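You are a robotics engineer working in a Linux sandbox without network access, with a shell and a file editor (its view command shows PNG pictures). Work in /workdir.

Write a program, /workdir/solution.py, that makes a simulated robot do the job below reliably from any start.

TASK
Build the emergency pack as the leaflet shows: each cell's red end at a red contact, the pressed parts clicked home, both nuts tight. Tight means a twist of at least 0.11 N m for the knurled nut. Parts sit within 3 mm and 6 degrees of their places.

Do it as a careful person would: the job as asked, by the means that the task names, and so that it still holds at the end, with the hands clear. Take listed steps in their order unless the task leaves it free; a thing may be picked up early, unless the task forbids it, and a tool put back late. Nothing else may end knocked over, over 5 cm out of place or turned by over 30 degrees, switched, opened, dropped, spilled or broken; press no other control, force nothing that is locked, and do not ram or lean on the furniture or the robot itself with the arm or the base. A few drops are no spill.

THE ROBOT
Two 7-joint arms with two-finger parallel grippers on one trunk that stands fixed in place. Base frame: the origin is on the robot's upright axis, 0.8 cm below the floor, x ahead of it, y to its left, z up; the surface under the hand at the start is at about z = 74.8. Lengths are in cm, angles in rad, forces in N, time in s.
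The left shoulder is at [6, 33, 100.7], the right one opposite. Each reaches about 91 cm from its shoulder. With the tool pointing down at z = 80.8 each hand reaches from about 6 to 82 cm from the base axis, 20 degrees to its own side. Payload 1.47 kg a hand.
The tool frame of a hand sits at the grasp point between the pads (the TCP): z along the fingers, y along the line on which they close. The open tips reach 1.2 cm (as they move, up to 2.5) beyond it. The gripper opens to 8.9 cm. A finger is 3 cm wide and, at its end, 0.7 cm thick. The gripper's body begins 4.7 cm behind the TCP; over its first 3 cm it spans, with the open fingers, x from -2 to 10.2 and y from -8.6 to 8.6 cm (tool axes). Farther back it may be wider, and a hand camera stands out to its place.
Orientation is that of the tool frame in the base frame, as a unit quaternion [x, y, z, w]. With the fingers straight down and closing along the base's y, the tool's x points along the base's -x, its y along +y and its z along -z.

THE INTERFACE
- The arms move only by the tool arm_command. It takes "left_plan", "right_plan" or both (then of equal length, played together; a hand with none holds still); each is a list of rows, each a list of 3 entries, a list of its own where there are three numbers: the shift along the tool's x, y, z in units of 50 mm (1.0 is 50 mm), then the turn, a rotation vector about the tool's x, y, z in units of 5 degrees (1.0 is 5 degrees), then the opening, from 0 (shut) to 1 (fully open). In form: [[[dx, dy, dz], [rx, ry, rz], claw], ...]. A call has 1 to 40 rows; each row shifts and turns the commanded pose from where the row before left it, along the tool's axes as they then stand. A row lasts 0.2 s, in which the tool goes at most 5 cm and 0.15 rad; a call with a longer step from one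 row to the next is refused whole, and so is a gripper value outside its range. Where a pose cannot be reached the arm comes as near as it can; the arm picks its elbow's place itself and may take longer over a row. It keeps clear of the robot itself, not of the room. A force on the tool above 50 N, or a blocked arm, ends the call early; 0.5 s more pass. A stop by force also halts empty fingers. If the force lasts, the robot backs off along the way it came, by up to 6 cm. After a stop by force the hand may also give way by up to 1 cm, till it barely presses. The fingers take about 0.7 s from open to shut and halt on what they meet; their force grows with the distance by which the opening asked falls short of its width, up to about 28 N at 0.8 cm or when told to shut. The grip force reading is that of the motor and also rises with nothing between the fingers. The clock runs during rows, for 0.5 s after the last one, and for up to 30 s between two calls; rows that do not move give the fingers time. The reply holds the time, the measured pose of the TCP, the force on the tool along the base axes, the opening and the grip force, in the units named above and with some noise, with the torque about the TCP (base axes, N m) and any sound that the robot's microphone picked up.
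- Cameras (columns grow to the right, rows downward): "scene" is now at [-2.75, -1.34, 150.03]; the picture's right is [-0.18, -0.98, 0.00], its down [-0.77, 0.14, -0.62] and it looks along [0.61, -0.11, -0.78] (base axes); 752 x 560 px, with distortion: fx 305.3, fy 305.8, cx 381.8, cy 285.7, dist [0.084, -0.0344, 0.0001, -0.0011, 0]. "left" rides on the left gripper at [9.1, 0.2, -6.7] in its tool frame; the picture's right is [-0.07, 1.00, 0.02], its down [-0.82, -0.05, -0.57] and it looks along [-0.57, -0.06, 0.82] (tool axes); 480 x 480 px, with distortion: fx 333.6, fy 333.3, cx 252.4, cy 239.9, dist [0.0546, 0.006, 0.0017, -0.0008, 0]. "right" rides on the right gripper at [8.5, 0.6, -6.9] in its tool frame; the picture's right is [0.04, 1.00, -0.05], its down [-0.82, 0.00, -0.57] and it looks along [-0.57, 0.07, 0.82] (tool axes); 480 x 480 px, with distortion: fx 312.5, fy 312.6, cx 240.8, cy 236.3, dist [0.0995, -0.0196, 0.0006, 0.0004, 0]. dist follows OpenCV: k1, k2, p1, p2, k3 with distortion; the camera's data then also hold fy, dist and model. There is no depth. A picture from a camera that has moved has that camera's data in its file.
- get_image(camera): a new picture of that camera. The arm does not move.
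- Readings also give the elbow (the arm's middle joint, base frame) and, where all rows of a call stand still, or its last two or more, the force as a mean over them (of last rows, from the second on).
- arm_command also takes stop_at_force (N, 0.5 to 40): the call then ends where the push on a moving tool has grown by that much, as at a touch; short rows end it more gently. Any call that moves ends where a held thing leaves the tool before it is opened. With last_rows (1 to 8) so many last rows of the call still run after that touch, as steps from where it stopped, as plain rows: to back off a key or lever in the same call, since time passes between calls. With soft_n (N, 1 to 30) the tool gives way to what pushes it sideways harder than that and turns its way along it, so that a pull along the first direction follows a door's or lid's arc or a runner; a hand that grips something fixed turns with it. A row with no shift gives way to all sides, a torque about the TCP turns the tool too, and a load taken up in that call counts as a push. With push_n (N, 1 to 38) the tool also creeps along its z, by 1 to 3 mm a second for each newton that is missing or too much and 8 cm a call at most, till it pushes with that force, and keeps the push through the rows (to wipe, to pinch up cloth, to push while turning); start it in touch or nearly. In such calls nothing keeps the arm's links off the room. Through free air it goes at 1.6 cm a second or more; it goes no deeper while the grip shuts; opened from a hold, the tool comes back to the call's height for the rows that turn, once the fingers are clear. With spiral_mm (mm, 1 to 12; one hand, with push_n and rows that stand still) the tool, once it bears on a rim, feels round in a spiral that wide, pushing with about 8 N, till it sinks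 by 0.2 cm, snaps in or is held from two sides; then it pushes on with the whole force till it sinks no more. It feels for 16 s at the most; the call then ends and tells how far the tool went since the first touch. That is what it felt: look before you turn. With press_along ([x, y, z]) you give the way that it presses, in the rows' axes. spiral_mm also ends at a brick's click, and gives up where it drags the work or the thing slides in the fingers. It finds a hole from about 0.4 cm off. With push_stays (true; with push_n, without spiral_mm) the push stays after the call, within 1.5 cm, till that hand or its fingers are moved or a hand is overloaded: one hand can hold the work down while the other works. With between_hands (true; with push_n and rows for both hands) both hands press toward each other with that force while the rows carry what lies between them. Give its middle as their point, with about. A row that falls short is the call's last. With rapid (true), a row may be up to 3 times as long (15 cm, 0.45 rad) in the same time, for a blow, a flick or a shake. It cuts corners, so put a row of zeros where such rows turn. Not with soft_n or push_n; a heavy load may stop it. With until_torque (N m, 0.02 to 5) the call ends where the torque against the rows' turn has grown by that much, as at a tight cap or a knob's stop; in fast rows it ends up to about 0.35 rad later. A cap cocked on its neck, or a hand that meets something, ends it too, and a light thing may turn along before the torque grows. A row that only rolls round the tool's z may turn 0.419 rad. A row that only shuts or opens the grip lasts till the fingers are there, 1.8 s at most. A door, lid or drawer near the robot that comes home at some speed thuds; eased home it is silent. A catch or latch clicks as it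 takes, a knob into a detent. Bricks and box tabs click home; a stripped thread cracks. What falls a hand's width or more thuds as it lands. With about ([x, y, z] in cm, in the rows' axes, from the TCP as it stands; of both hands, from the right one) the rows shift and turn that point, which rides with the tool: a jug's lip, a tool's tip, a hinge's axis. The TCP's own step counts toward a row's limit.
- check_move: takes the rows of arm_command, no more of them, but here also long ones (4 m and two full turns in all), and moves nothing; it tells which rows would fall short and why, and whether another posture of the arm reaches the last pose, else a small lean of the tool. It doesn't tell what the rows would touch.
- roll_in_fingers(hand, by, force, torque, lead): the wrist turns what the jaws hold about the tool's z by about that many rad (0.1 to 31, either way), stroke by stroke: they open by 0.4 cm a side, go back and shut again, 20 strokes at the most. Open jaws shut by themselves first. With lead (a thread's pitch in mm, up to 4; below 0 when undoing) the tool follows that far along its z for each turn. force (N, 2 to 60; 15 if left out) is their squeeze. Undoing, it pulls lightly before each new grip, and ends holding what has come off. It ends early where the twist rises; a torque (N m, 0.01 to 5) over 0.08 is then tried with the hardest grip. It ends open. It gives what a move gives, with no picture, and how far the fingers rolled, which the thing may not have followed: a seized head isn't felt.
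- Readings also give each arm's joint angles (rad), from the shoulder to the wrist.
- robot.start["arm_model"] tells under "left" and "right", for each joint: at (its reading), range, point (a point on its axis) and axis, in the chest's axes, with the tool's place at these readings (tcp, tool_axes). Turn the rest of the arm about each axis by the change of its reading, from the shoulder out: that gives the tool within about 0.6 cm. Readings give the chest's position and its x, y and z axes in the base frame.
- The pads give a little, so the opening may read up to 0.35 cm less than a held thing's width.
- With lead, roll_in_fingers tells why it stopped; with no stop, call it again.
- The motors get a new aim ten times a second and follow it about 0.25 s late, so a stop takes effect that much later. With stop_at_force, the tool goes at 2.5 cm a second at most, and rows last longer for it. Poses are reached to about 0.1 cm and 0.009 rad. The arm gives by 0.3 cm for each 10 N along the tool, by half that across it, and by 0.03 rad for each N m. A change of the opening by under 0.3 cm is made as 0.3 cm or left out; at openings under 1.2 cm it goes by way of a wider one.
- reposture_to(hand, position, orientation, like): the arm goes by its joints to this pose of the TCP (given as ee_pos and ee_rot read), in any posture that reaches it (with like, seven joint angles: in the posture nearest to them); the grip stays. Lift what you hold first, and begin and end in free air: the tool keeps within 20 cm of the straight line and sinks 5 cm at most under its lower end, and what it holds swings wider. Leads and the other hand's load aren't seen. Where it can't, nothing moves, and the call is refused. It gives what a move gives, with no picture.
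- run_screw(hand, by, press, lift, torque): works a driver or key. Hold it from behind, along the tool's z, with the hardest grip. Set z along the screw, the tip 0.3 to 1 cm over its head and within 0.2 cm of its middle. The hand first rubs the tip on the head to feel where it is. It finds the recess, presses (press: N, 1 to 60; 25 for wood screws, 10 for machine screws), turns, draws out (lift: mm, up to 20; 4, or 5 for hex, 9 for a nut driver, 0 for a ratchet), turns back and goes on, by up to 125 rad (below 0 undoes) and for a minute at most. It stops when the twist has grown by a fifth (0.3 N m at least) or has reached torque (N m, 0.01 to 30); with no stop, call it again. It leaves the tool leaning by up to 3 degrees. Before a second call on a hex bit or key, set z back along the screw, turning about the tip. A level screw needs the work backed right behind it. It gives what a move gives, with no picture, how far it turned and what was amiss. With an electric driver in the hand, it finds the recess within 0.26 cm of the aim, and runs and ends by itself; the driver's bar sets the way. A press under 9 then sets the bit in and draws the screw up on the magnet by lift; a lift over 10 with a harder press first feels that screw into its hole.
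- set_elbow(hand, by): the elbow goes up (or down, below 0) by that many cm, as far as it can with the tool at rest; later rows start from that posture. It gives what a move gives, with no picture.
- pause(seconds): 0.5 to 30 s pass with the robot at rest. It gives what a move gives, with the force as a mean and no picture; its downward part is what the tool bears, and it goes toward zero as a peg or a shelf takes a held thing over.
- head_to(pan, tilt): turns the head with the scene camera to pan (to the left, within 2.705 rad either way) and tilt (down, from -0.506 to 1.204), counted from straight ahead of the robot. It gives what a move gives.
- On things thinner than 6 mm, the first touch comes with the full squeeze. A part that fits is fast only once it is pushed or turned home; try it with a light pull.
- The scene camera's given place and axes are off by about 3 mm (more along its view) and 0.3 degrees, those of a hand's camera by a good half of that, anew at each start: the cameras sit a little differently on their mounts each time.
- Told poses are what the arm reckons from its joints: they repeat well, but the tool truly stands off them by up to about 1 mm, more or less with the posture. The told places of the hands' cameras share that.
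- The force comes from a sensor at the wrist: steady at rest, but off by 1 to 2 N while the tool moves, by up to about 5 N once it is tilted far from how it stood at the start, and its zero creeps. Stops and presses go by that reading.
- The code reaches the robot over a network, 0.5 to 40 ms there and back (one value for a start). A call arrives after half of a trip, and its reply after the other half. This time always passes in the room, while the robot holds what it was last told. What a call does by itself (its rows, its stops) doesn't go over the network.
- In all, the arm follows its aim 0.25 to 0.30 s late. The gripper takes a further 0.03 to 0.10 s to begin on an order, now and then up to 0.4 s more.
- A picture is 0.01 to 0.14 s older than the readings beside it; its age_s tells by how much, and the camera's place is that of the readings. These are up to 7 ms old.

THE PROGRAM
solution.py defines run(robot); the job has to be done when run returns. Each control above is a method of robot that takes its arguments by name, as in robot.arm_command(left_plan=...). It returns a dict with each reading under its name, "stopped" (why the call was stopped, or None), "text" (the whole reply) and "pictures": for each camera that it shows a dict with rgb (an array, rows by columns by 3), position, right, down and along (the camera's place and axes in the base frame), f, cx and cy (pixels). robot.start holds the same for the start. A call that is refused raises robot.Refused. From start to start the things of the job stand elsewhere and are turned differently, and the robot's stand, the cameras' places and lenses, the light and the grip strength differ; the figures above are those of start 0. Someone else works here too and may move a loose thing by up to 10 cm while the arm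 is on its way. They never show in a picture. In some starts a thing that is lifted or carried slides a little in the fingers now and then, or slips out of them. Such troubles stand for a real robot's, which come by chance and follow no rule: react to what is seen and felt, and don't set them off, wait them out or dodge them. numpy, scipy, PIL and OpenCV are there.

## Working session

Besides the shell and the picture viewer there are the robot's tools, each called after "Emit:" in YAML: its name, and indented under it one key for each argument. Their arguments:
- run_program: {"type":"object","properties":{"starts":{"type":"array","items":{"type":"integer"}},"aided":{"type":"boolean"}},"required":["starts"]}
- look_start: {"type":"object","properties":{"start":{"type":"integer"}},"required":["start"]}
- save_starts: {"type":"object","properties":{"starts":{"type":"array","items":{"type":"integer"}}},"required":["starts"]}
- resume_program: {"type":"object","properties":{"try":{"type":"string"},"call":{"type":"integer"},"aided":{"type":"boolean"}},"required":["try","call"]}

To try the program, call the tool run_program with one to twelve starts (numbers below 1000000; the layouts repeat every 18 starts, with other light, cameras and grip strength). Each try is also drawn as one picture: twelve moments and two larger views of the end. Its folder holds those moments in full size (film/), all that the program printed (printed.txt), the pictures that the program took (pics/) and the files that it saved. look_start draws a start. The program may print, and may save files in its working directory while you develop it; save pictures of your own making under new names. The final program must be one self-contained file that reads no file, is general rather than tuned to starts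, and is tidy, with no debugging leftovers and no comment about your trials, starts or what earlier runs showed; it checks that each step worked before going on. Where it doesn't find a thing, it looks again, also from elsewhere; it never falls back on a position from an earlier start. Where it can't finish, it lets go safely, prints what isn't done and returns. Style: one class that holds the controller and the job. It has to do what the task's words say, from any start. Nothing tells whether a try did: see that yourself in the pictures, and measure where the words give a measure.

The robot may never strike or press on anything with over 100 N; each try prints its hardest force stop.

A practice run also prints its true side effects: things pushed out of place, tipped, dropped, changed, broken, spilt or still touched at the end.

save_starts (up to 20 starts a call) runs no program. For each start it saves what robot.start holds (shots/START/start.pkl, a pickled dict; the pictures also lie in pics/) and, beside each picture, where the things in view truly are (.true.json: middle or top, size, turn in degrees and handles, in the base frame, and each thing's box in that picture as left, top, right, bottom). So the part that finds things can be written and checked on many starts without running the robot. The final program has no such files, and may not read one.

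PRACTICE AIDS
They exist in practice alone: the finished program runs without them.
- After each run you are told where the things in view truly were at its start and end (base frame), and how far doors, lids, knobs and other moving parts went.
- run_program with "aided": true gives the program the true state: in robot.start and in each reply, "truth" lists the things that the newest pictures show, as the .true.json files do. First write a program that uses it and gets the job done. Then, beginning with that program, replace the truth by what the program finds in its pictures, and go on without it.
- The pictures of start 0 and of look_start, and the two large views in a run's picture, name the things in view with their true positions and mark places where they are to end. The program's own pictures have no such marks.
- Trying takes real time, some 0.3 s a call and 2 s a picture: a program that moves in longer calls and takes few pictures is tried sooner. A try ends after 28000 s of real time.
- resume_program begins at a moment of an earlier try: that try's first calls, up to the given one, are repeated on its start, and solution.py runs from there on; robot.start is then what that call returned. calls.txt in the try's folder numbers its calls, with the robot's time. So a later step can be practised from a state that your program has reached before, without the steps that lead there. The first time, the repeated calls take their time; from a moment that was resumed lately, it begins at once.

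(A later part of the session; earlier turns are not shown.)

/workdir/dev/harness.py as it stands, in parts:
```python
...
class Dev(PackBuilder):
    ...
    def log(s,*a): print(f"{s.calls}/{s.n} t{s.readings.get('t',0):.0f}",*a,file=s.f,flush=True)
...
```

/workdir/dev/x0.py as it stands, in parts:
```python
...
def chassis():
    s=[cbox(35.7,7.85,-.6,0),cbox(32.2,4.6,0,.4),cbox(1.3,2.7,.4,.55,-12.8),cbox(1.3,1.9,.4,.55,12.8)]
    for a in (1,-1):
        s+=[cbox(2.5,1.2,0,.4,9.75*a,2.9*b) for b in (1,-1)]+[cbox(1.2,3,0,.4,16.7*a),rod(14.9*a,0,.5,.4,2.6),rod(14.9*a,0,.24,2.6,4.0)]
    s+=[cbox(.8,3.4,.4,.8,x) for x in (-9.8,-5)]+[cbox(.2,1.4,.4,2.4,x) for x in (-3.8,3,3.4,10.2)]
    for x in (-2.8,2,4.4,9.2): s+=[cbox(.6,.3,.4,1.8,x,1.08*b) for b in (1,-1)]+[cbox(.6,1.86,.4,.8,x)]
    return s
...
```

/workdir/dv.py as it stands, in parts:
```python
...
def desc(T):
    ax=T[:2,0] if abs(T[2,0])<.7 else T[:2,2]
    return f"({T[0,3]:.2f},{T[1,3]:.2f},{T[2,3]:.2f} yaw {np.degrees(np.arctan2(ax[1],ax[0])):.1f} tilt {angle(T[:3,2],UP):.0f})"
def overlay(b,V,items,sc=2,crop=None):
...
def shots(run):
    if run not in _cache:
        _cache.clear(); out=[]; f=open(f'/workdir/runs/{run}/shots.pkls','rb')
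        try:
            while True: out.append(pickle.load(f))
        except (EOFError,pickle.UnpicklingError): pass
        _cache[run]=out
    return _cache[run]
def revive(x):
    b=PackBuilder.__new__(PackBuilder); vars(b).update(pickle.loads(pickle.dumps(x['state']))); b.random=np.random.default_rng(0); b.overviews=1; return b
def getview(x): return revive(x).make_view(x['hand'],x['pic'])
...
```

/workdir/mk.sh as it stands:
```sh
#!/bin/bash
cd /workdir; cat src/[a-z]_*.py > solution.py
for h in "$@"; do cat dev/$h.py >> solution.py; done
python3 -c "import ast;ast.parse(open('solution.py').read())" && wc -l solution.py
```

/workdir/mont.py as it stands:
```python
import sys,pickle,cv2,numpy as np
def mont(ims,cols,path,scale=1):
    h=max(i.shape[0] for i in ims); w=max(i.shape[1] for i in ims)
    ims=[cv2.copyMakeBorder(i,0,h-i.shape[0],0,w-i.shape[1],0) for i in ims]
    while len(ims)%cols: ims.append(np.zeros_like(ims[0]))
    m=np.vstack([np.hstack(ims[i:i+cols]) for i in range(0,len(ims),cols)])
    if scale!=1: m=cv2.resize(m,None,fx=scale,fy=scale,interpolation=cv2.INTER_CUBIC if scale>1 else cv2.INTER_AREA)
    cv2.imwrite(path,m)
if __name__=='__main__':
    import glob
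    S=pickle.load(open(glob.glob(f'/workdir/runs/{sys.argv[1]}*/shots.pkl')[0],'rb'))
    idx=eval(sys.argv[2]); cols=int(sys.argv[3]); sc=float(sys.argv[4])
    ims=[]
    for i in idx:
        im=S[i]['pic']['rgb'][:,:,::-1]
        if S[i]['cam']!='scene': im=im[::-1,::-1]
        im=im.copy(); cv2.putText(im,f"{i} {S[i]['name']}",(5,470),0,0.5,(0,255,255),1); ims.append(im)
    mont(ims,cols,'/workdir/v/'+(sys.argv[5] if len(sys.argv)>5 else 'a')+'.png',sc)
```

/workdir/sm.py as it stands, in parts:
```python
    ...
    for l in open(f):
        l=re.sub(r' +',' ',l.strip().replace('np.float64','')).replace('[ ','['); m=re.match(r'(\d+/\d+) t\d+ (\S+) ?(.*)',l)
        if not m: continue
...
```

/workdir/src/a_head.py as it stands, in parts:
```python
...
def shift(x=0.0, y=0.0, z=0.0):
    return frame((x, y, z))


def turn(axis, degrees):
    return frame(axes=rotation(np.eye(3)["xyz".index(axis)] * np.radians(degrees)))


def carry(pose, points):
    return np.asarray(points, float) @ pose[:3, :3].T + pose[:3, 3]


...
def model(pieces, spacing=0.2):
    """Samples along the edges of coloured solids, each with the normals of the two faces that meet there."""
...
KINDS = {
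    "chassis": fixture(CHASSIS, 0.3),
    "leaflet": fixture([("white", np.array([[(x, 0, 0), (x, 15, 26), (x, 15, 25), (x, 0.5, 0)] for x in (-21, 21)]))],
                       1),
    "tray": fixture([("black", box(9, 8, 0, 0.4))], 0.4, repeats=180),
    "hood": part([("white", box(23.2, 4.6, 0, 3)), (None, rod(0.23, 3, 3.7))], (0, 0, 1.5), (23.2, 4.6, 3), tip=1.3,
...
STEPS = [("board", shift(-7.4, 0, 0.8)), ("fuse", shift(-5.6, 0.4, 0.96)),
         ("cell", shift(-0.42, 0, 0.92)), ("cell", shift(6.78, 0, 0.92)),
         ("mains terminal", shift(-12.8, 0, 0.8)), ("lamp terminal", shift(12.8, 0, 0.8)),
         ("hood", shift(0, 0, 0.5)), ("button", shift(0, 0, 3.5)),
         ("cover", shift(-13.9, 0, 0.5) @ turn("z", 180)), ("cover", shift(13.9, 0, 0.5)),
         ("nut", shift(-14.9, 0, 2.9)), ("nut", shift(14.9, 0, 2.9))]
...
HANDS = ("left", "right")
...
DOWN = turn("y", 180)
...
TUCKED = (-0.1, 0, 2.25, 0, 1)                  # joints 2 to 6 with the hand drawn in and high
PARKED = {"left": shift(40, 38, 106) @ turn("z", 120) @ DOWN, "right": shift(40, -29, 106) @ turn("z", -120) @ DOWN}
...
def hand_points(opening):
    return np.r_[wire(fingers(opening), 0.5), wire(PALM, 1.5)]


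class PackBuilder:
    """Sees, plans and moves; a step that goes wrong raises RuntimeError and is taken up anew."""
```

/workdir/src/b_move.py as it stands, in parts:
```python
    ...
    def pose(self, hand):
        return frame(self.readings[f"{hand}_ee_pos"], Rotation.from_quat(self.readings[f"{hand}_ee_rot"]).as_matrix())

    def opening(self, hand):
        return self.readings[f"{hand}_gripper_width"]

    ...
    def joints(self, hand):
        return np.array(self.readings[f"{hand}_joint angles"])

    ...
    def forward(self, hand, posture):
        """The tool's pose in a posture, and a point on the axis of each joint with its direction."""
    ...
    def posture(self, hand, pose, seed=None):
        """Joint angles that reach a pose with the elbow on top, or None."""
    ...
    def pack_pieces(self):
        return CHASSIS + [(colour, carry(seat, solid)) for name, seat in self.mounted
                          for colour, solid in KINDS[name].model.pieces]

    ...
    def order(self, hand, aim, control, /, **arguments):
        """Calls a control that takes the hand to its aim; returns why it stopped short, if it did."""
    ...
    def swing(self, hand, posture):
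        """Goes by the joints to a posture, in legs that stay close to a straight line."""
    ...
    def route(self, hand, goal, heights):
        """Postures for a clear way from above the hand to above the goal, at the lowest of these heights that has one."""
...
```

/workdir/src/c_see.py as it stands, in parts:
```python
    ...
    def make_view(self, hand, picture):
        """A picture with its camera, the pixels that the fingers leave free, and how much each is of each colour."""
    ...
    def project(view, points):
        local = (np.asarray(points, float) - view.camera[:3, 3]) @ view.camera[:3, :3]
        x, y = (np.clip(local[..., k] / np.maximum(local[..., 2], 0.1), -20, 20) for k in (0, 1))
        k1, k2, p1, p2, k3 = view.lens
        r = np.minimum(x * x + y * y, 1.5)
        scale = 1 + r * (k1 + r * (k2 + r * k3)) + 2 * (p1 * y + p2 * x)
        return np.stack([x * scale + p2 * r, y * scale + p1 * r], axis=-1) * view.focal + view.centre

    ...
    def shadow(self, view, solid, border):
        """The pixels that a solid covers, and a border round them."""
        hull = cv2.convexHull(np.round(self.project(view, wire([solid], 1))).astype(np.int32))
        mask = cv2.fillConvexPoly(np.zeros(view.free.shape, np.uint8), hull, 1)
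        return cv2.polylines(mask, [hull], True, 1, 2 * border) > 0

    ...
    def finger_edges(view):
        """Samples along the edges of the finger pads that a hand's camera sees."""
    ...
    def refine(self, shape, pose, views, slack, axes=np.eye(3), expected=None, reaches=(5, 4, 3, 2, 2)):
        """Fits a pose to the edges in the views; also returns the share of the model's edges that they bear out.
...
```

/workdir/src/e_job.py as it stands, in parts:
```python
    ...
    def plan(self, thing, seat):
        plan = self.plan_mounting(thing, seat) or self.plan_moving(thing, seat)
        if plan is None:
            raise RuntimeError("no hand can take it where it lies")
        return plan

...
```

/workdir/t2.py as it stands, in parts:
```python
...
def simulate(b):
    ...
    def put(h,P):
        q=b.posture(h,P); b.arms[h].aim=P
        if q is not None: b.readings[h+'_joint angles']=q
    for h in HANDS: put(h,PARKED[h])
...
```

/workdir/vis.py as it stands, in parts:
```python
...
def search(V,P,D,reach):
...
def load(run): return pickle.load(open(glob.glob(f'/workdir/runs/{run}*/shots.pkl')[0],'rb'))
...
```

View /workdir/runs/017_start41/film.png

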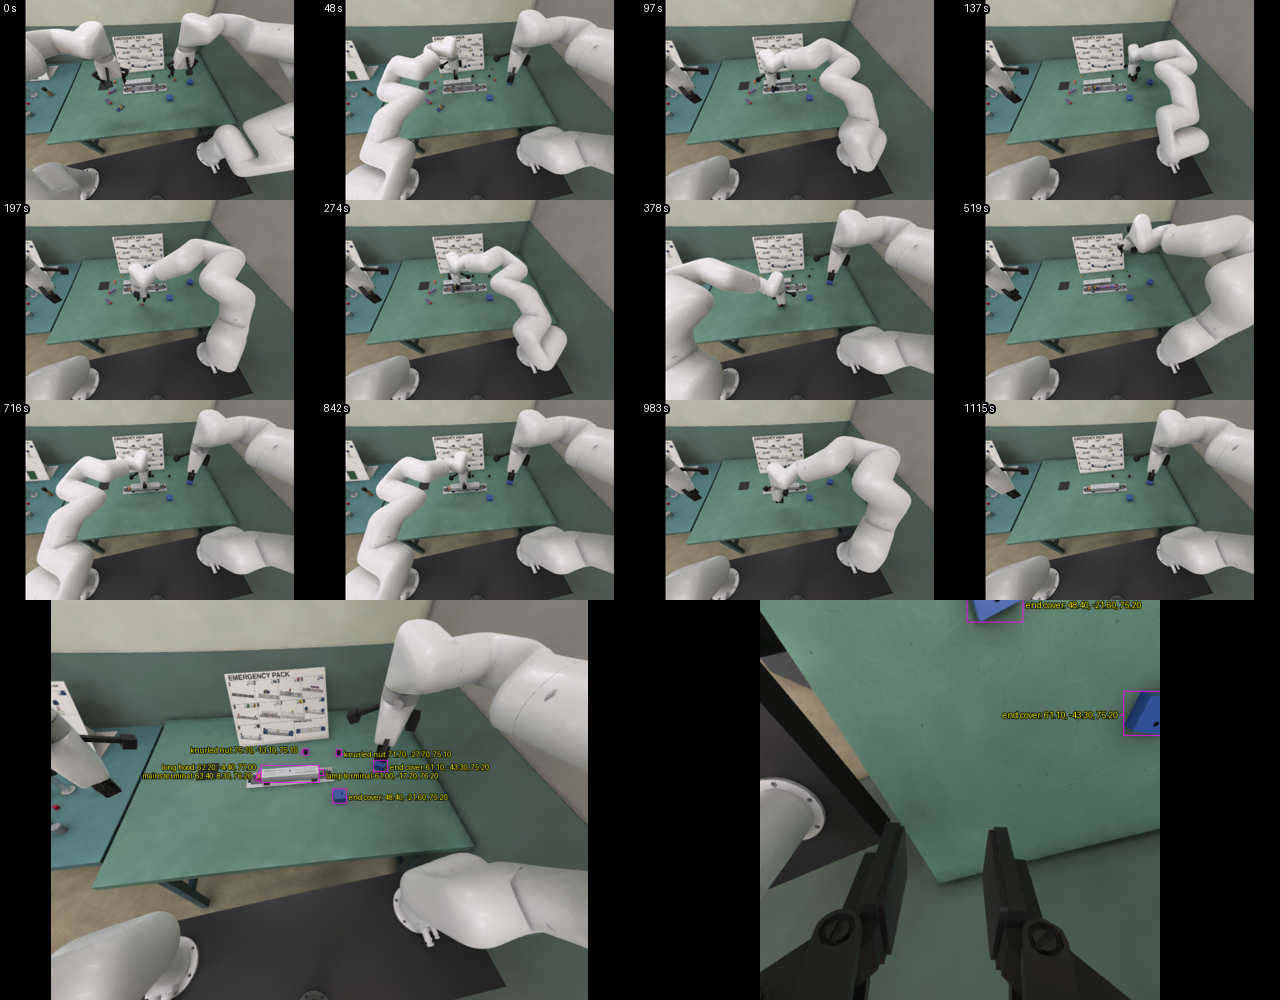

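```bash
cd /workdir && grep -n "" runs/017_start41/log.txt | sed -n '/575\/90/,$p' | grep -v "OFF\|touch" | sed 's/np.float64//' | cut -c1-200 | head -40; cat > t6.py <<'E'
from dv import *
x=shots('017_start41')[111]; b=revive(x); th=[t for t in b.loose if t.name=='button'][0]
p=b.plan(th,STEPS[7][1]); print(p.hand,p.way,desc(p.goal),desc(th.pose))
b.arms['left'].load=p
for q in b.route('left',shift(z=5)@p.goal@p.grip,(11,15,21)):
    T,J,A=b.forward('left',q); print(q,T[:3,3],T[:3,2])
E
python3 t6.py
```

```text
114:575/90 t905  take left move ((307.5), -22, 0) roll 0 to (43.65,0.40,74.13 yaw -97.5 tilt 0.0) gape 1.8 w 1.59/2.24 g 28.0 off [-0.02  0.    0.06] [0.79 0.39 0.96 1.97]
116:592/92 t932  inspect button right (43.73,0.31,74.13 yaw 7.0 tilt 0.0) d 0.1 sc [0.97] err [0.23 0.01 0.13] tyaw -158.0 ttilt 0
117:595/92 t939  take right mount gape 1.8 w 1.56/1.60 g 27.5 off [ 0.03  0.   -0.05] [ 2.11 -0.    0.61 -0.45]
118:596/93 t939   held button first [-0.03 -0.01 -0.03] [-0.  -0.3 -0. ] sup 0.93 err [0.23 0.03 0.13] tyaw -158.0 ttilt 0
119:603/95 t947   pack right moved (0.06,0.06,0.00 yaw 0.2 tilt 0.0) sup 0.75
120:603/95 t947   held button second [-0.01  0.   -0.01] [-0.   4.4  0. ] sup 0.82 err [0.17 0.02 0.17] tyaw -140.0 ttilt 0
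121:603/95 t947 TROUBLE button it slid in the fingers
123:614/97 t964  inspect button right (43.70,0.27,74.13 yaw -1.1 tilt 0.0) d 0.0 sc [0.98] err [0.2  0.07 0.13] tyaw -158.0 ttilt 0
124:617/97 t971  take right mount gape 1.8 w 1.59/1.60 g 28.5 off [0.03 0.   0.07] [ 2.11 -0.02  0.61 -0.3 ]
125:618/98 t971   held button first [ 0. -0.  0.] [ 0.   0.1 -0. ] sup 0.87 err [0.22 0.07 0.13] tyaw -158.0 ttilt 0
126:625/100 t979   pack right moved (0.01,-0.01,0.00 yaw -0.1 tilt 0.0) sup 0.70
127:625/100 t979   held button second [-0.01 -0.   -0.01] [-0.   4.2  0. ] sup 0.82 err [ 0.25 -0.08  0.15] tyaw -132.0 ttilt 0
128:625/100 t979 TROUBLE button it slid in the fingers
129:629/100 t985    | heard: thud [-0.7  0.  -0.2] w 3.39 z 85.15
130:633/102 t988  inspect button right (43.70,0.27,74.13 yaw -1.1 tilt 0.0) d 0.0 sc [0] err [13.5  -6.93  0.43] tyaw -34.0 ttilt 90
131:633/102 t988 TROUBLE button it is not where it was seen
132:656/108 t1016 parts cover0.92[ 49. -22.] cover0.94[ 61. -43.] butto0.81[30.  7.] nut0.87[ 72. -28.] nut0.73[ 75. -13.]
133:664/110 t1032  inspect button right (30.06,6.79,74.91 yaw 56.0 tilt 90.0) d 0.9 sc [0.93] err [0.2  0.08 0.43] tyaw -34.0 ttilt 90
134:673/112 t1047  inspect button left (29.90,6.79,74.91 yaw 55.8 tilt 90.0) d 0.2 sc [0.95] err [0.04 0.08 0.43] tyaw -34.0 ttilt 90
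135:676/112 t1054  take left move ((90.0), -10, 0) roll 90 to (46.50,0.11,74.37 yaw -30.0 tilt 18.0) gape 1.8 w 1.56/1.60 g 28.1 off [0.03 0.   0.03] [2.69 0.43 0.42 1.32]
137:679/112 t1056 TROUBLE button a move was refused: it found no way there; nothing moved
139:689/114 t1072  inspect button left (29.85,6.89,74.91 yaw 54.9 tilt 90.0) d 0.1 sc [0.92] err [-0.01  0.08  0.43] tyaw -35.0 ttilt 90
140:692/114 t1079  take left move ((90.0), -10, 0) roll 90 to (46.23,-2.88,74.37 yaw -30.0 tilt 18.0) gape 1.8 w 1.59/1.60 g 27.9 off [0.09 0.   0.01] [2.69 0.42 0.43 1.31]
142:695/114 t1082 TROUBLE button a move was refused: it found no way there; nothing moved
144:705/116 t1097  inspect button left (29.85,6.97,74.91 yaw 54.2 tilt 90.0) d 0.1 sc [0.97] err [-0.    0.06  0.43] tyaw -38.0 ttilt 87
148:708/116 t1104  take left move ((90.0), -10, 0) roll 90 to (46.50,0.11,74.37 yaw -30.0 tilt 18.0) gape 1.8 w 1.56/1.60 g 27.5 off [ 0.19  0.   -0.09] [2.68 0.41 0.43 1.3 ]
152:711/116 t1107 TROUBLE button a move was refused: it found no way there; nothing moved
153:712/116 t1108    | stopped in row 4 (left hand): the held thing left the tool; the commanded pose is now the measured one [-0.8 -0.5 -0.4] w 0.0 z 82.05
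154:713/116 t1109    | heard: thud [-0.2 -0.7 -0.4] w 0.0 z 85.11
155:716/116 t1115 end 7 real 1161
left (np.float64(90.0), -10, 0) (46.50,0.11,74.37 yaw -30.0 tilt 18) (30.06,6.79,74.91 yaw 56.0 tilt 90)
[ 0.71 -0.23 -0.01  2.66  0.26  0.71  1.47] [30.85  8.6  85.13] [-0.1  -0.14 -0.98]
[ 0.85  0.48  0.    2.68  0.32 -1.09  0.  ] [44.86  1.16 85.13] [ 0.76 -0.44 -0.47]
```

```bash
cd /workdir && for f in runs/01[67]_start*/log.txt; do grep -B1 "slid in" $f | grep held | sed "s/^/$(echo $f | cut -d/ -f2 | sed 's/_start/_/') /" | tr -s ' ' | cut -c1-170; done; echo; grep -h "held .* second" runs/01[67]_start*/log.txt | python3 -c "
import sys,re,numpy as np,collections
D=collections.defaultdict(list)
for l in sys.stdin:
    n=re.search(r'held (.*) second',l)[1]; v=[float(x) for x in re.findall(r'-?\d+\.?\d*',l.split('second')[1])]
    if len(v)>=12: D[n].append(v)
for n,v in D.items():
    v=np.array(v); print(n,len(v),'shift',np.sort(np.hypot(v[:,0],v[:,2]))[::-1][:8].round(2),'rot',np.sort(abs(v[:,4]))[::-1][:10],'tt',np.sort(v[:,11])[::-1][:6])
"
```

```text
016_12 111/23 t181 held fuse second [ 0.07 -0. 0.07] [ 0. 6.8 -0. ] sup 0.75 err [-0.05 0.11 0.21] tyaw -97.0 ttilt 0
016_2 110/23 t179 held fuse second [ 0.02 -0. 0.02] [ 0. 3. -0.] sup 0.84 err [0.05 0.02 0.01] tyaw 90.0 ttilt 0
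017_36 228/46 t337 held cell second [ 0.06 -0.01 0.06] [ 0. -0.8 -0. ] sup 0.88 err [-0.01 -0. 0.01] tyaw -91.0 ttilt 0
017_36 440/82 t630 held button second [-0.01 0. -0. ] [-0. 4. 0.] sup 0.86 err [-0.03 0.09 0.06] tyaw -132.0 ttilt 0
017_36 462/87 t664 held button second [-0.01 0.01 -0.01] [ 0. 3.7 -0. ] sup 0.85 err [-0.04 0.04 0. ] tyaw -118.0 ttilt 0
017_41 114/23 t183 held fuse second [-0.04 0. -0.04] [-0. 3.4 0. ] sup 0.59 err [0.2 0.15 0.22] tyaw -95.0 ttilt 1
017_41 155/33 t236 held fuse second [-0.04 -0. -0.04] [ 0. 4.1 -0. ] sup 0.68 err [0.22 0.07 0.19] tyaw -96.0 ttilt 0
017_41 603/95 t947 held button second [-0.01 0. -0.01] [-0. 4.4 0. ] sup 0.82 err [0.17 0.02 0.17] tyaw -140.0 ttilt 0
017_41 625/100 t979 held button second [-0.01 -0. -0.01] [-0. 4.2 0. ] sup 0.82 err [ 0.25 -0.08 0.15] tyaw -132.0 ttilt 0
017_42 139/31 t225 held fuse second [-0. -0. 0.] [-0. 3.6 0. ] sup 0.73 err [ 0.02 -0.02 0. ] tyaw 93.0 ttilt 0
017_42 162/36 t258 held fuse second [ 0. -0. 0.] [-0. 3.6 0. ] sup 0.76 err [ 0. -0.12 -0.01] tyaw 93.0 ttilt 0
017_42 185/41 t290 held fuse second [-0. -0. -0.] [-0. 3.3 0. ] sup 0.67 err [ 0.02 -0.06 0.06] tyaw 93.0 ttilt 0
017_42 366/74 t531 held lamp terminal second [-0.01 -0. -0.01] [ 0. 3.2 -0. ] sup 0.55 err [ 0.09 0.03 -0.02] tyaw -87.0 ttilt 0
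017_42 389/79 t563 held lamp terminal second [-0. -0. -0.] [-0. 3.5 0. ] sup 0.59 err [0.1 0.03 0.01] tyaw -87.0 ttilt 0
017_42 557/106 t803 held cover second [0.13 0.01 0.16] [ 0.1 2.7 -0. ] sup 0.60 err [0.02 0.07 0.51] tyaw 93.0 ttilt 3
017_44 615/108 t1054 held nut second [-0.09 -0. -0.1 ] [-0. -1.7 -0. ] sup 0.41 err [-0. 0.06 -0.21] tyaw 51.0 ttilt 1

board 15 shift [0.04 0.04 0.02 0.01 0.01 0.01 0.01 0.01] rot [2.2 1.8 1.2 0.2 0.2 0.2 0.2 0.1 0.1 0.1] tt [1. 1. 1. 0. 0. 0.]
fuse 20 shift [0.1  0.06 0.06 0.06 0.04 0.03 0.03 0.03] rot [6.8 4.1 3.6 3.6 3.4 3.3 3.  2.9 2.2 2.2] tt [1. 1. 1. 0. 0. 0.]
cell 27 shift [0.08 0.06 0.01 0.01 0.01 0.   0.   0.  ] rot [1.2 0.8 0.2 0.2 0.1 0.1 0.1 0.1 0.1 0.1] tt [150. 125.  98.  72.  38.  36.]
mains terminal 12 shift [0. 0. 0. 0. 0. 0. 0. 0.] rot [1.7 1.1 0.7 0.7 0.6 0.5 0.5 0.2 0.1 0.1] tt [0. 0. 0. 0. 0. 0.]
lamp terminal 14 shift [0.05 0.03 0.03 0.03 0.03 0.01 0.01 0.01] rot [3.5 3.2 2.8 2.7 2.1 2.1 2.  1.7 1.4 1.1] tt [0. 0. 0. 0. 0. 0.]
hood 13 shift [0.03 0.01 0.01 0.01 0.01 0.   0.   0.  ] rot [0.1 0.1 0.  0.  0.  0.  0.  0.  0.  0. ] tt [0. 0. 0. 0. 0. 0.]
button 15 shift [0.01 0.01 0.01 0.01 0.01 0.01 0.01 0.01] rot [4.4 4.2 4.  3.7 2.9 1.8 1.5 1.1 1.  1. ] tt [0. 0. 0. 0. 0. 0.]
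cover 23 shift [0.21 0.04 0.02 0.02 0.02 0.02 0.01 0.01] rot [2.7 1.6 1.1 1.1 0.9 0.9 0.7 0.7 0.5 0.3] tt [3. 2. 1. 1. 0. 0.]
nut 23 shift [0.13 0.02 0.02 0.02 0.02 0.02 0.02 0.01] rot [1.7 1.5 1.3 1.3 1.2 0.9 0.9 0.8 0.7 0.6] tt [1. 0. 0. 0. 0. 0.]
```

```bash
cd /workdir && cat > dev/p1.py <<'E'

np.set_printoptions(suppress=True, precision=2, linewidth=200)
def run(robot):
    b=PackBuilder(robot)
    def go(hand,q,n,tag):
        here=b.joints(hand); q=np.array(q,float); out=''
        for leg in np.linspace(here,q,n+1)[1:]:
            aim=b.forward(hand,leg)[0]
            try:
                b.order(hand,aim,robot.reposture_to,hand=hand,position=aim[:3,3].tolist(),orientation=Rotation.from_matrix(aim[:3,:3]).as_quat().tolist(),like=leg.tolist()); out+='+' if abs(b.joints(hand)-leg).max()<.2 else '?'
            except RuntimeError as e:
                out+=f' X at {leg} tcp {aim[:3,3].round()} wrist {b.forward(hand,leg)[1][5:].round().tolist()} {str(e)[20:50]}'; break
        print(tag,out)
    for hand in reversed(HANDS):
        b.swing(hand, np.r_[b.posture(hand, PARKED[hand])[:6], b.joints(hand)[6]])
    for hand in HANDS: b.swing(hand,b.posture(hand,PARKED[hand]))
    q0=[0.43,0.12,0.03,2.16,-0.17,0.94,-0.75]; q1=[1.19,0.47,0,1.93,-1.15,1.29,2.42]
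    for n in (1,2,8):
        go('left',q0,8,'back'); go('left',q1,n,f'A{n}')
    q2=b.posture('left',shift(36.75,-27.2,87)@turn('z',127)@DOWN); q3=[0.28,0.3,0,1.97,0,0.82,1.85]
    go('left',q3,8,'back'); go('left',q2,16,'B16')
    go('left',q0,8,'back')
    go('right',[0,-0.5,0,1.3,0,2.0,-0.9],2,'right up')
    print(b.pose('right')[:3,3])
    go('left',q1,1,'A1 up')
    go('left',q3,8,'back'); go('left',q2,16,'B16 up')
    go('left',q3,8,'back')
    for j1 in (1.0,1.3,1.6,1.8,2.0):
        go('left',[j1,*TUCKED,1.85],1,f'tuck {j1}')
    go('left',q3,8,'back')
    go('left',[0.71,-0.26,0,2.66,0.26,0.71,1.47],4,'near')
    go('left',[0.85,0.44,0,2.68,0.32,-1.09,0],12,'C12')
    go('left',q3,8,'back')
E
./mk.sh p1
```

```text
1235 solution.py
```

Emit:
run_program:
  starts: [40]
  aided: true

```text
start 40: the program ran to its end; ended at 162 s after 139 calls; force stops 0; side effects: none; picture: runs/018_start40/film.png
truly, at the start (base frame, cm): end cover middle [46.2, 4.3, 75.9], turned -88.0 degrees; end cover middle [66.6, 21.7, 75.9], turned 35.0 degrees; charger board middle [60.8, 33.4, 75.8], turned 167.0 degrees; plug-in fuse middle [47.7, 16.7, 75.2], turned -76.0 degrees; battery cell middle [68.1, -31.8, 75.5], turned 132.0 degrees; battery cell middle [74.0, 46.6, 75.6], turned 172.0 degrees; mains terminal middle [75.1, -16.7, 75.4], turned 43.0 degrees; lamp terminal middle [66.6, -13.9, 75.4], turned 35.0 degrees; long hood middle [75.2, 1.8, 76.5], turned 95.0 degrees; test button middle [73.8, 18.2, 75.3], turned 148.0 degrees; knurled nut middle [47.9, -18.1, 75.8], turned 70.0 degrees; knurled nut middle [64.8, -26.5, 75.8], turned -110.0 degrees
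truly, at the end (base frame, cm): end cover middle [46.2, 4.3, 75.9], turned -88.0 degrees; end cover middle [66.6, 21.7, 75.9], turned 35.0 degrees; charger board middle [60.8, 33.4, 75.8], turned 167.0 degrees; plug-in fuse middle [47.7, 16.7, 75.2], turned -76.0 degrees; battery cell middle [68.1, -31.8, 75.5], turned 132.0 degrees; battery cell middle [74.0, 46.6, 75.6], turned 172.0 degrees; mains terminal middle [75.1, -16.7, 75.4], turned 43.0 degrees; lamp terminal middle [66.6, -13.9, 75.4], turned 35.0 degrees; long hood middle [75.2, 1.8, 76.5], turned 95.0 degrees; test button middle [73.8, 18.2, 75.3], turned 148.0 degrees; knurled nut middle [47.9, -18.1, 75.8], turned 70.0 degrees; knurled nut middle [64.8, -26.5, 75.8], turned -110.0 degrees; pack chassis middle [60.7, -1.7, 77.3], turned -90.0 degrees; leaflet middle [91.9, -0.7, 87.9], turned -86.0 degrees
back ++++++++
A1 +
back ++++++++
A2 ++
back ++++++++
A8 ++++++++
back ++++++++
B16 +++++++++++ X at [ 0.89  0.7   0.    1.32 -0.    1.11  0.59] tcp [ 47. -18.  87.] wrist [[42.0, -12.0, 112.0], [47.0, -18.0, 102.0]] it found no way there; nothing
back ++++++++
right up ++
[ 31.14 -33.   137.69]
A1 up +
back ++++++++
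B16 up ++++++++++++++++
back ++++++++
tuck 1.0 +
tuck 1.3 +
tuck 1.6 +
tuck 1.8  X at [ 1.8  -0.1   0.    2.25  0.    1.    1.85] tcp [-4. -8. 93.] wrist [[-2.0, -1.0, 118.0], [-4.0, -9.0, 108.0]] it found no way there; nothing
tuck 2.0  X at [ 2.   -0.1   0.    2.25  0.    1.    1.85] tcp [-12.  -6.  93.] wrist [[-9.0, 1.0, 118.0], [-12.0, -6.0, 108.0]] it found no way there; nothing
back ++++++++
near ++++
C12 ++++++++++++
back ++++++++
```

```bash
cd /workdir && cat > t6.py <<'E'
from dv import *
for run,i,q0,q1 in (('017_start40',19,[0.41,0.16,0.04,2.16,-0.17,0.94,-0.77],[1.19,0.52,0,1.93,-1.15,1.29,2.42]),('017_start40',19,[0.43,0.12,0.03,2.16,-0.17,0.94,-0.75],[1.19,0.47,0,1.93,-1.15,1.29,2.42]),('017_start41',111,[0.7,-0.23,0,2.66,0.27,0.71,1.47],[0.85,0.48,0,2.68,0.32,-1.09,0])):
    b=revive(shots(run)[i])
    P=[b.forward('left',q)[0] for q in np.linspace(q0,q1,11)]
    print(np.array([T[2,3]-b.table for T in P]),np.array([carry(T,hand_points(2.0))[:,2].min()-b.table for T in P]).round(1))
E
python3 t6.py
```

```text
[11.2  10.48  9.92  9.5   9.25  9.16  9.22  9.44  9.79 10.27 10.86] [8.5 7.5 6.8 6.3 6.  6.1 5.9 6.  6.5 7.2 8.3]
[13.01 12.34 11.82 11.46 11.27 11.24 11.37 11.65 12.08 12.65 13.34] [10.3  9.4  8.7  8.3  8.1  8.1  8.   8.2  8.8  9.7 10.7]
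[10.97  9.85  8.98  8.36  7.99  7.88  8.01  8.36  8.93  9.69 10.61] [8.2 7.  6.  5.4 4.8 4.5 4.6 5.  5.7 6.8 8. ]
```

```bash
cd /workdir && python3 - <<'E'
from dv import *
import base64
x=shots('017_start40')[19]; st=x['state']; st={k:st[k] for k in ('arms','readings')}; st['readings']={k:v for k,v in st['readings'].items() if k.startswith(('left','right'))}
blob=base64.b64encode(pickle.dumps(st)).decode()
s=open('dev/p1.py').read()
head=s[:s.index('    for hand in reversed')].replace("b=PackBuilder(robot)",f"import pickle,base64\n    b=PackBuilder.__new__(PackBuilder); vars(b).update(pickle.loads(base64.b64decode('{blob}'))); b.robot=robot; b.clicks=0; b.readings.update(robot.pause(seconds=0.5)); print(b.joints('left'),b.opening('left'))")
open('dev/p2.py','w').write(head+'''    q0=b.joints('left'); q1=np.array([1.19,0.52,0,1.93,-1.15,1.29,2.42]); d=np.array([0,-1,0,0,0,0,0])
    for up in (0.15,0.05,0):
        for n in (1,2,4):
            go('left',q0+up*d,8,'back'); go('left',q1+up*d,n,f'up{up} A{n}')
    print(b.opening('left'))
''')
E
./mk.sh p2
```

```text
1221 solution.py
```

Emit:
resume_program:
  try: "017_start40"
  call: 102

```text
start 40: the program ran to its end; ended at 292 s after 94 calls; force stops 0; side effects: none; picture: runs/019_start40/film.png
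truly, at the start (base frame, cm): end cover middle [46.2, 4.3, 75.9], turned -88.0 degrees; end cover middle [66.6, 21.7, 75.9], turned 35.0 degrees; charger board middle [60.8, 33.4, 75.8], turned 167.0 degrees; plug-in fuse middle [47.7, 16.7, 75.2], turned -76.0 degrees; battery cell middle [68.1, -31.8, 75.5], turned 132.0 degrees; battery cell middle [74.0, 46.6, 75.6], turned 172.0 degrees; mains terminal middle [75.1, -16.7, 75.4], turned 43.0 degrees; lamp terminal middle [66.6, -13.9, 75.4], turned 35.0 degrees; long hood middle [75.2, 1.8, 76.5], turned 95.0 degrees; test button middle [73.8, 18.2, 75.3], turned 148.0 degrees; knurled nut middle [47.9, -18.1, 75.8], turned 70.0 degrees; knurled nut middle [64.8, -26.5, 75.8], turned -110.0 degrees
truly, at the end (base frame, cm): end cover middle [46.2, 4.3, 75.9], turned -88.0 degrees; end cover middle [66.6, 21.7, 75.9], turned 35.0 degrees; charger board middle [60.7, 5.7, 76.9], turned -90.0 degrees; plug-in fuse middle [48.9, -8.0, 75.2], turned -74.0 degrees; battery cell middle [68.1, -31.8, 75.5], turned 132.0 degrees; mains terminal middle [75.1, -16.7, 75.4], turned 43.0 degrees; lamp terminal middle [66.6, -13.9, 75.4], turned 35.0 degrees; long hood middle [75.2, 1.8, 76.5], turned 95.0 degrees; test button middle [73.8, 18.2, 75.3], turned 148.0 degrees; knurled nut middle [64.8, -26.5, 75.8], turned -110.0 degrees; pack chassis middle [60.7, -1.7, 77.3], turned -90.0 degrees
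[ 0.41  0.16  0.04  2.16 -0.17  0.94 -0.77] 2.0
back ++++++++
up0.15 A1 +
back ++++++++
up0.15 A2 ++
back ++++++++
up0.15 A4 ++++
back ++++++++
up0.05 A1  X at [ 1.19  0.47  0.    1.93 -1.15  1.29  2.42] tcp [43. -6. 88.] wrist [[23.0, -10.0, 104.0], [31.0, -12.0, 95.0]] it found no way there; nothing
back ++++++++
up0.05 A2 ++
back ++++++++
up0.05 A4 ++++
back ++++++++
up0 A1 +
back ++++++++
up0 A2 ++
back ++++++++
up0 A4 ++++
0.0
```

```bash
cd /workdir
for f in runs/01[67]_start*/log.txt; do python3 - $f <<'E'
import sys,re,numpy as np,pickle,types
f=sys.argv[1]; D={'left':[],'right':[]}; hand=None
for l in open(f):
    m=re.search(r' inspect (\S+).* (left|right) .*err \[(.*?)\]',l)
    if m and m[1] not in('cell',) and 'sc [-' not in l: D[m[2]].append([float(x) for x in m[3].split()])
    if ' table ' in l: tb=l.split('table')[1].strip()
w=pickle.load(open(f.replace('log.txt','world1.pkl'),'rb')) if D['left'] else None
np.set_printoptions(suppress=True,precision=2)
if w: print(f.split('/')[1],tb,*[(h[0],np.median(np.abs(D[h]),0)[:2] if D[h] else None,w['arms'][h].camera_error[:3,3]) for h in D])
E
done | sed 's/array//g'; grep -E "hood|pack left" runs/017_start41/log.txt | tail -14 | cut -c1-200
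```

```text
016_start1 73.36 [73.4] ('l', ([0.03, 0.02]), ([-0.2 , -0.1 ,  0.05])) ('r', ([0.03, 0.04]), ([0.05, 0.26, 0.02]))
016_start11 74.61 [74.60000000000001] ('l', ([0.04, 0.07]), ([-0.16,  0.02,  0.21])) ('r', ([0.03, 0.03]), ([ 0.14, -0.1 ,  0.23]))
016_start12 73.99 [74.0] ('l', ([0.06, 0.03]), ([-0.15, -0.21, -0.18])) ('r', ([0.05, 0.01]), ([0.07, 0.12, 0.05]))
016_start2 74.27 [74.2] ('l', ([0.01, 0.05]), ([-0.14, -0.14,  0.04])) ('r', ([0.06, 0.01]), ([ 0.04,  0.12, -0.25]))
017_start36 74.24 [74.2] ('l', ([0.02, 0.03]), ([-0.11, -0.17, -0.23])) ('r', ([0.04, 0.08]), ([-0.01,  0.06,  0.05]))
017_start40 74.70 [74.7] ('l', ([0.03, 0.04]), ([-0.24, -0.13, -0.08])) ('r', None, ([-0.02,  0.22, -0.06]))
017_start41 74.13 [74.0] ('l', ([0.02, 0.08]), ([-0.06,  0.04, -0.11])) ('r', ([0.2 , 0.07]), ([0.13, 0.18, 0.26]))
017_start42 74.14 [74.10000000000001] ('l', ([0.03, 0.05]), ([ 0.03,  0.1 , -0.1 ])) ('r', ([0.01, 0.03]), ([0.03, 0.1 , 0.1 ]))
017_start44 74.85 [74.80000000000001] ('l', ([0.07, 0.04]), ([ 0.05, -0.07,  0.12])) ('r', ([0.03, 0.08]), ([-0.1 ,  0.12,  0.23]))
017_start45 74.76 [74.7] ('l', ([0.04, 0.01]), ([-0.22, -0.2 ,  0.07])) ('r', ([0.02, 0.02]), ([ 0.02,  0.08, -0.13]))
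017_start46 74.66 [74.7] ('l', ([0.03, 0.04]), ([-0.12, -0.05, -0.26])) ('r', ([0.04, 0.06]), ([0.01, 0.04, 0.28]))
017_start47 73.98 [74.0] ('l', ([0.06, 0.09]), ([-0.23, -0.04,  0.24])) ('r', ([0.04, 0.04]), ([0.13, 0.06, 0.06]))
017_start49 74.73 [74.7] ('l', ([0.02, 0.06]), ([-0.13, -0.03, -0.03])) ('r', ([0.08, 0.01]), ([0.11, 0.15, 0.1 ]))
017_start50 73.31 [73.4] ('l', ([0.11, 0.15]), ([-0.25,  0.01, -0.07])) ('r', ([0.04, 0.04]), ([ 0.06, -0.02,  0.11]))
017_start51 73.23 [73.2] ('l', ([0.26, 0.02]), ([-0.28, -0.12, -0.2 ])) ('r', None, ([0.13, 0.03, 0.09]))
312/60 t456   pack left moved (-0.06,-0.06,-0.00 yaw 0.0 tilt 0.0) sup 0.39
374/69 t537 parts hood0.62[70.  1.] cover0.95[ 61. -43.] cover0.93[ 49. -22.] butto0.88[80. 14.] lamp 0.73[ 80. -27.] nut0.87[ 75. -13.] nut0.88[ 72. -28.]
436/79 t637  inspect hood left (69.66,1.53,74.12 yaw 87.7 tilt 0.1) d 0.2 sc [0.88] err [-0.04  0.33  0.11] tyaw -92.0 ttilt 0
440/80 t644   held hood first [ 0.09 -0.    0.09] [ 0.1 -0.6  0.3] sup 0.81 err [0.02 0.38 0.12] tyaw -92.0 ttilt 0
449/82 t653   pack left moved (-0.03,-0.05,-0.00 yaw 0.2 tilt 0.0) sup 0.37
449/82 t653   held hood second [-0. -0. -0.] [ 0.  0. -0.] sup 0.79 err [0.02 0.4  0.18] tyaw -96.0 ttilt 0
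494/82 t755   insert hood [0.65 0.66 0.52 0.67 0.67 1.24 1.25 1.26 1.18 1.38 0.81 1.24 1.16 1.36 1.19]
494/82 t755 TROUBLE hood it does not find its way into its seat
506/84 t772  inspect hood left (69.69,1.47,74.12 yaw 87.9 tilt 0.1) d 0.1 sc [0.88] err [-0.01  0.27  0.1 ] tyaw -92.0 ttilt 0
510/85 t779   held hood first [ 0.09 -0.01  0.09] [ 0.  -0.6 -0.1] sup 0.82 err [0.   0.31 0.12] tyaw -92.0 ttilt 0
519/87 t788   pack left moved (0.06,-0.07,-0.00 yaw 0.2 tilt 0.0) sup 0.36
519/87 t788   held hood second [-0.   -0.01 -0.  ] [ 0.  -0.   0.1] sup 0.82 err [0.02 0.37 0.08] tyaw -96.0 ttilt 0
551/87 t873   insert hood [0.6  0.7  0.52 0.7  0.51 0.68 0.49 0.69 0.6  0.67 0.11]
565/88 t889  seat hood (-0.20,-0.08,-0.02 yaw -0.4 tilt 0.1) sup 0.37 err [0.09 0.06 0.13] tyaw -95.0 ttilt 0
```

```bash
cd /workdir && python3 - <<'E'
from dv import *
S=shots('017_start41'); ims=[]
for i in (77,80,81):
    x=S[i]; b=revive(S[i+1]); V=getview(x)
    items=[(model(b.pack_pieces(),0.3),revive(S[82]).chassis)] if i>78 else [(KINDS['hood'].model,[t for t in revive(S[79]).loose if t.name=='hood'][0].pose)]
    ims.append(overlay(b,V,items,sc=1))
mont(ims,3,'v/a.png',1)
E
grep -h "inspect hood\|insert hood" runs/01[67]*/log.txt | tr -s ' ' | sed 's/.*\(err \[.*\]\).*/\1/; s/.*insert hood/ins/' | tr '\n' ' '; echo; grep -h " pack " runs/01[67]*/log.txt | awk '{print $NF}' | sort -n | head -20 | tr '\n' ' ';  grep -h " seat " runs/01[67]*/log.txt | sed 's/.*seat \([a-z]*\).*sup \([0-9.]*\).*/\2\1/' | sort -n | head -12 | tr '\n' ' '
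```

```text
err [-0.05 -0.02 -0.07] ins [0.14] err [-0.01 -0.02 -0.03] ins [0.12] err [-0.05 -0.1 0.06] ins [0.16] err [ 0.02 -0. -0.01] ins [0.09] err [-0.04 0.33 0.11] ins [0.65 0.66 0.52 0.67 0.67 1.24 1.25 1.26 1.18 1.38 0.81 1.24 1.16 1.36 1.19] err [-0.01 0.27 0.1 ] ins [0.6 0.7 0.52 0.7 0.51 0.68 0.49 0.69 0.6 0.67 0.11] err [-0.03 -0.08 0.03] err [ 0.01 -0.02 0.02] ins [0.14] err [0.1 0.03 0.03] err [0.08 0.01 0.02] ins [0.15] err [0.02 0.01 0.04] ins [0.11] err [ 0.03 -0.13 -0.06] ins [0.16] err [ 0.01 -0.05 -0.05] ins [0.14] err [0.01 0.13 0. ] ins [0.09] err [ 0.08 0.17 -0.1 ] ins [0.12] 
0.26 0.36 0.37 0.38 0.39 0.41 0.47 0.48 0.49 0.51 0.51 0.51 0.53 0.53 0.54 0.54 0.55 0.55 0.56 0.57 0.37hood 0.49cover 0.51cover 0.51cover 0.51cover 0.53cover 0.54cover 0.54cover 0.54lamp 0.55cover 0.55cover 0.57cover 
```

View /workdir/v/a.png

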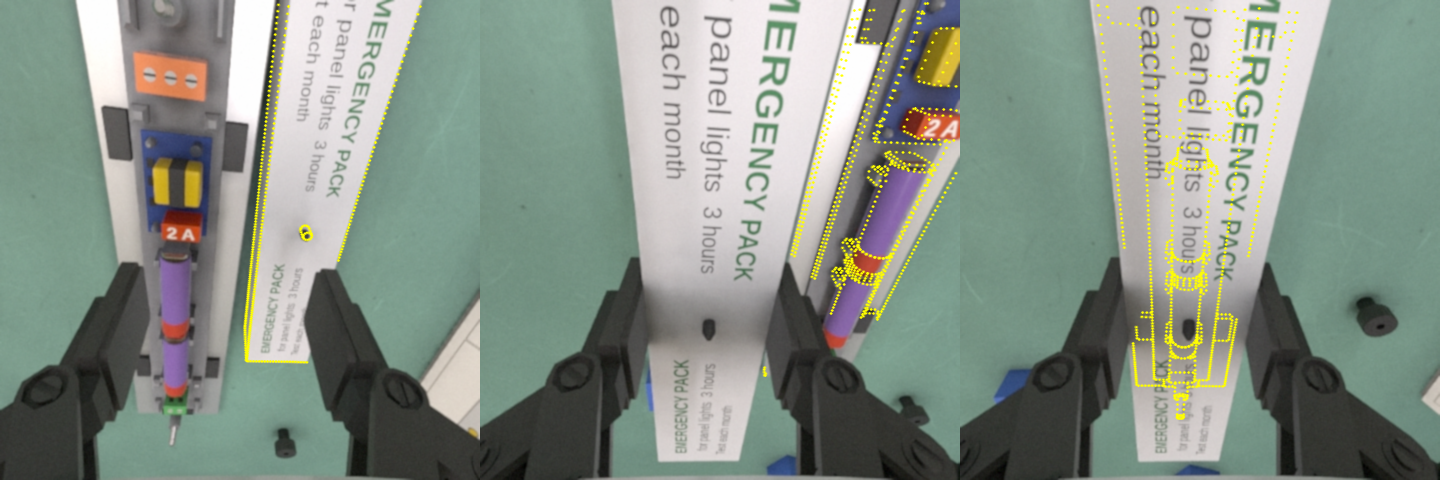

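```bash
cd /workdir && python3 - <<'E'
from dv import *
S=shots('017_start41'); ims=[]
for i,j in ((80,82),(59,60)):
    x=S[i]; b=revive(S[i]); V=getview(x)
    items=[(model(b.pack_pieces(),0.3),revive(S[j]).chassis)]
    im=overlay(b,V,items,sc=2); ims.append(im[:800,520:] if i==80 else im[:800,260:700]); print(x['pic'].get('age_s'))
print(grep:=[l for l in open('runs/017_start41/log.txt') if ' pack ' in l][:2])
cv2.imwrite('v/a.png',np.hstack(ims))
E
grep " pack " runs/01[67]*/log.txt | awk '$NF<0.45' | cut -c1-140
```

```text
0.078
0.096
['31/8 t51   pack left moved (0.03,-0.14,-0.07 yaw -0.1 tilt 0.0) sup 0.75\n', '39/10 t65   pack right moved (-0.00,0.22,0.26 yaw -0.3 tilt 0.0) sup 0.61\n']
runs/017_start41/log.txt:114/23 t183   pack right moved (-0.05,0.05,-0.01 yaw -0.0 tilt 0.0) sup 0.41
runs/017_start41/log.txt:277/54 t409   pack right moved (-0.02,0.12,0.00 yaw -0.3 tilt 0.0) sup 0.26
runs/017_start41/log.txt:312/60 t456   pack left moved (-0.06,-0.06,-0.00 yaw 0.0 tilt 0.0) sup 0.39
runs/017_start41/log.txt:449/82 t653   pack left moved (-0.03,-0.05,-0.00 yaw 0.2 tilt 0.0) sup 0.37
runs/017_start41/log.txt:519/87 t788   pack left moved (0.06,-0.07,-0.00 yaw 0.2 tilt 0.0) sup 0.36
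runs/017_start44/log.txt:366/66 t546   pack right moved (-0.04,-0.07,-0.00 yaw -0.3 tilt 0.0) sup 0.38
```

View /workdir/v/a.png

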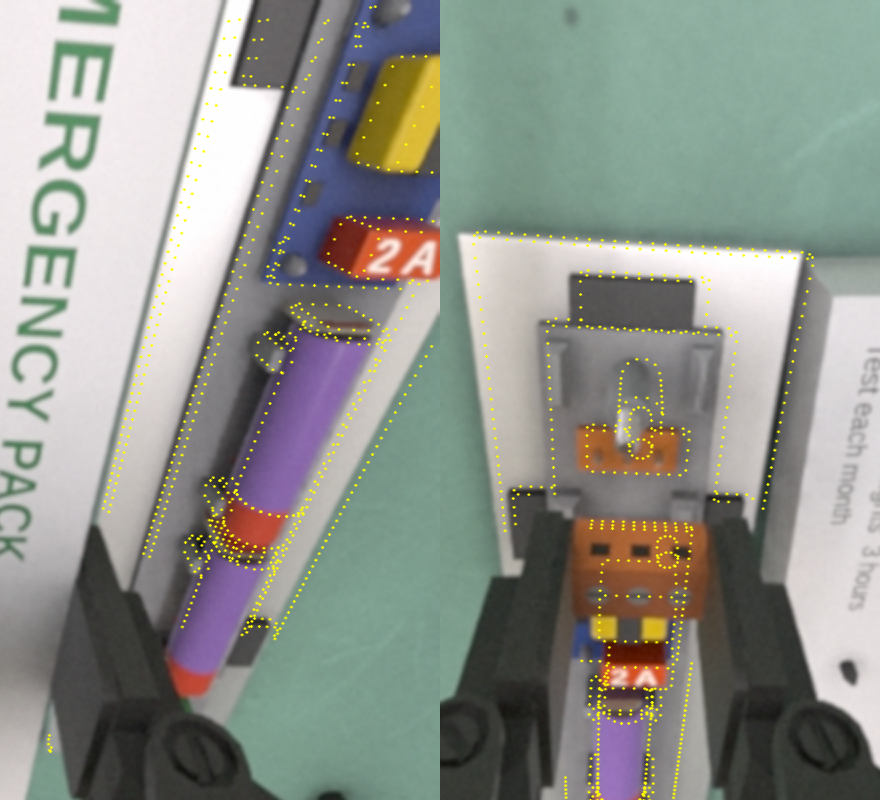

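```bash
cd /workdir && cat > t9.py <<'E'
from dv import *
# replay sight_pack with multi-start
def seat_pairs(run):
    S=shots(run); return [i for i,x in enumerate(S) if x['what'].startswith(('seat','table')) and not (i+1<len(S) and S[i+1]['what']==x['what'] and S[i+1]['hand']==x['hand'])]
if __name__=='__main__':
 for run in sys.argv[1:]:
  S=shots(run); C=[t for x in S for t in x['truth'] if t['name']=='pack chassis'][0]; print(run,C['centre'],C['foot_top_z'])
  for i in seat_pairs(run):
    x=S[i]; b=revive(x); Vs=[getview(y) for y in S[i-1:i+1] if y['what']==x['what']]; load=b.arms[x['hand']].load
    for view, (_, solid) in product(Vs, KINDS[load.thing.name].model.pieces if load else ()):
        view.free = view.free & ~b.shadow(view, carry(view.tool @ inv(load.grip), solid), 6)
    M=model(b.pack_pieces(),0.3); t0=time.time()
    R=[b.refine(M,b.chassis@shift(dx,dy),Vs,(.3,.3,.3,.01,.01,.5)) for dx,dy in product((0,-.25,.25),repeat=2)]
    P,s=max(R,key=lambda r:r[1])
    print(i,x['hand'][0],x['what'][:10],'first %.2f best %.2f'%(R[0][1],s),desc(P),'%.1fs'%(time.time()-t0))
E
python3 t9.py 017_start41; python3 - <<'E'
from dv import *
S=shots('017_start41'); ims=[]
for i in (1,9):
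    x=S[i]; b=revive(S[9]); b.readings=x['state']['readings']; V=b.make_view('right',x['pic']); sc=3
    im=cv2.resize((255*(V.image[:,:,::-1]/255)**0.5).astype(np.uint8),None,fx=sc,fy=sc,interpolation=cv2.INTER_CUBIC)
    U=b.project(V,b.finger_edges(V)[0])
    for u in U: cv2.circle(im,tuple(np.round(((u+.5)*sc-.5)*16).astype(int)),14,(0,255,255),-1,cv2.LINE_AA,4)
    for h in (U[:len(U)//2],U[len(U)//2:]):
        c=(h.max(0)+h.min(0))/2*sc; ims.append(cv2.getRectSubPix(im,(300,500),(float(int(c[0])),float(int(c[1])))))
    print(V.opening)
cv2.imwrite('v/a.png',np.hstack(ims))
E
```

```text
017_start41 [62.2, -4.4, 76.6] [74.6, 78.6]
7 l table first 0.72 best 0.74 (62.12,-4.34,74.60 yaw -95.2 tilt 0) 0.5s
9 r table first 0.24 best 0.74 (62.40,-4.31,74.84 yaw -95.4 tilt 0) 0.5s
14 r seat board first 0.75 best 0.75 (62.34,-4.40,74.82 yaw -95.4 tilt 0) 0.3s
22 r seat fuse first 0.54 best 0.57 (62.40,-4.23,74.82 yaw -95.5 tilt 0) 0.3s
32 r seat fuse first 0.70 best 0.70 (62.38,-4.33,74.86 yaw -95.5 tilt 0) 0.3s
37 r seat fuse first 0.67 best 0.67 (62.38,-4.33,74.87 yaw -95.5 tilt 0) 0.3s
43 l seat cell first 0.23 best 0.65 (62.12,-4.44,74.72 yaw -95.2 tilt 0) 0.3s
53 r seat cell first 0.24 best 0.66 (62.42,-4.39,74.86 yaw -95.5 tilt 0) 0.4s
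59 l seat mains first 0.44 best 0.75 (62.11,-4.35,74.59 yaw -95.3 tilt 0) 0.5s
75 r seat lamp  first 0.37 best 0.72 (62.42,-4.36,74.81 yaw -95.6 tilt 0) 0.4s
81 l seat hood first 0.36 best 0.75 (62.20,-4.29,74.58 yaw -95.6 tilt 0) 0.2s
86 l seat hood first 0.35 best 0.65 (62.09,-4.34,74.65 yaw -95.5 tilt 0) 0.2s
94 r seat butto first 0.77 best 0.77 (62.35,-4.40,74.79 yaw -95.2 tilt 0) 0.5s
99 r seat butto first 0.75 best 0.75 (62.35,-4.41,74.81 yaw -95.1 tilt 0) 0.5s
8.88
8.88
```

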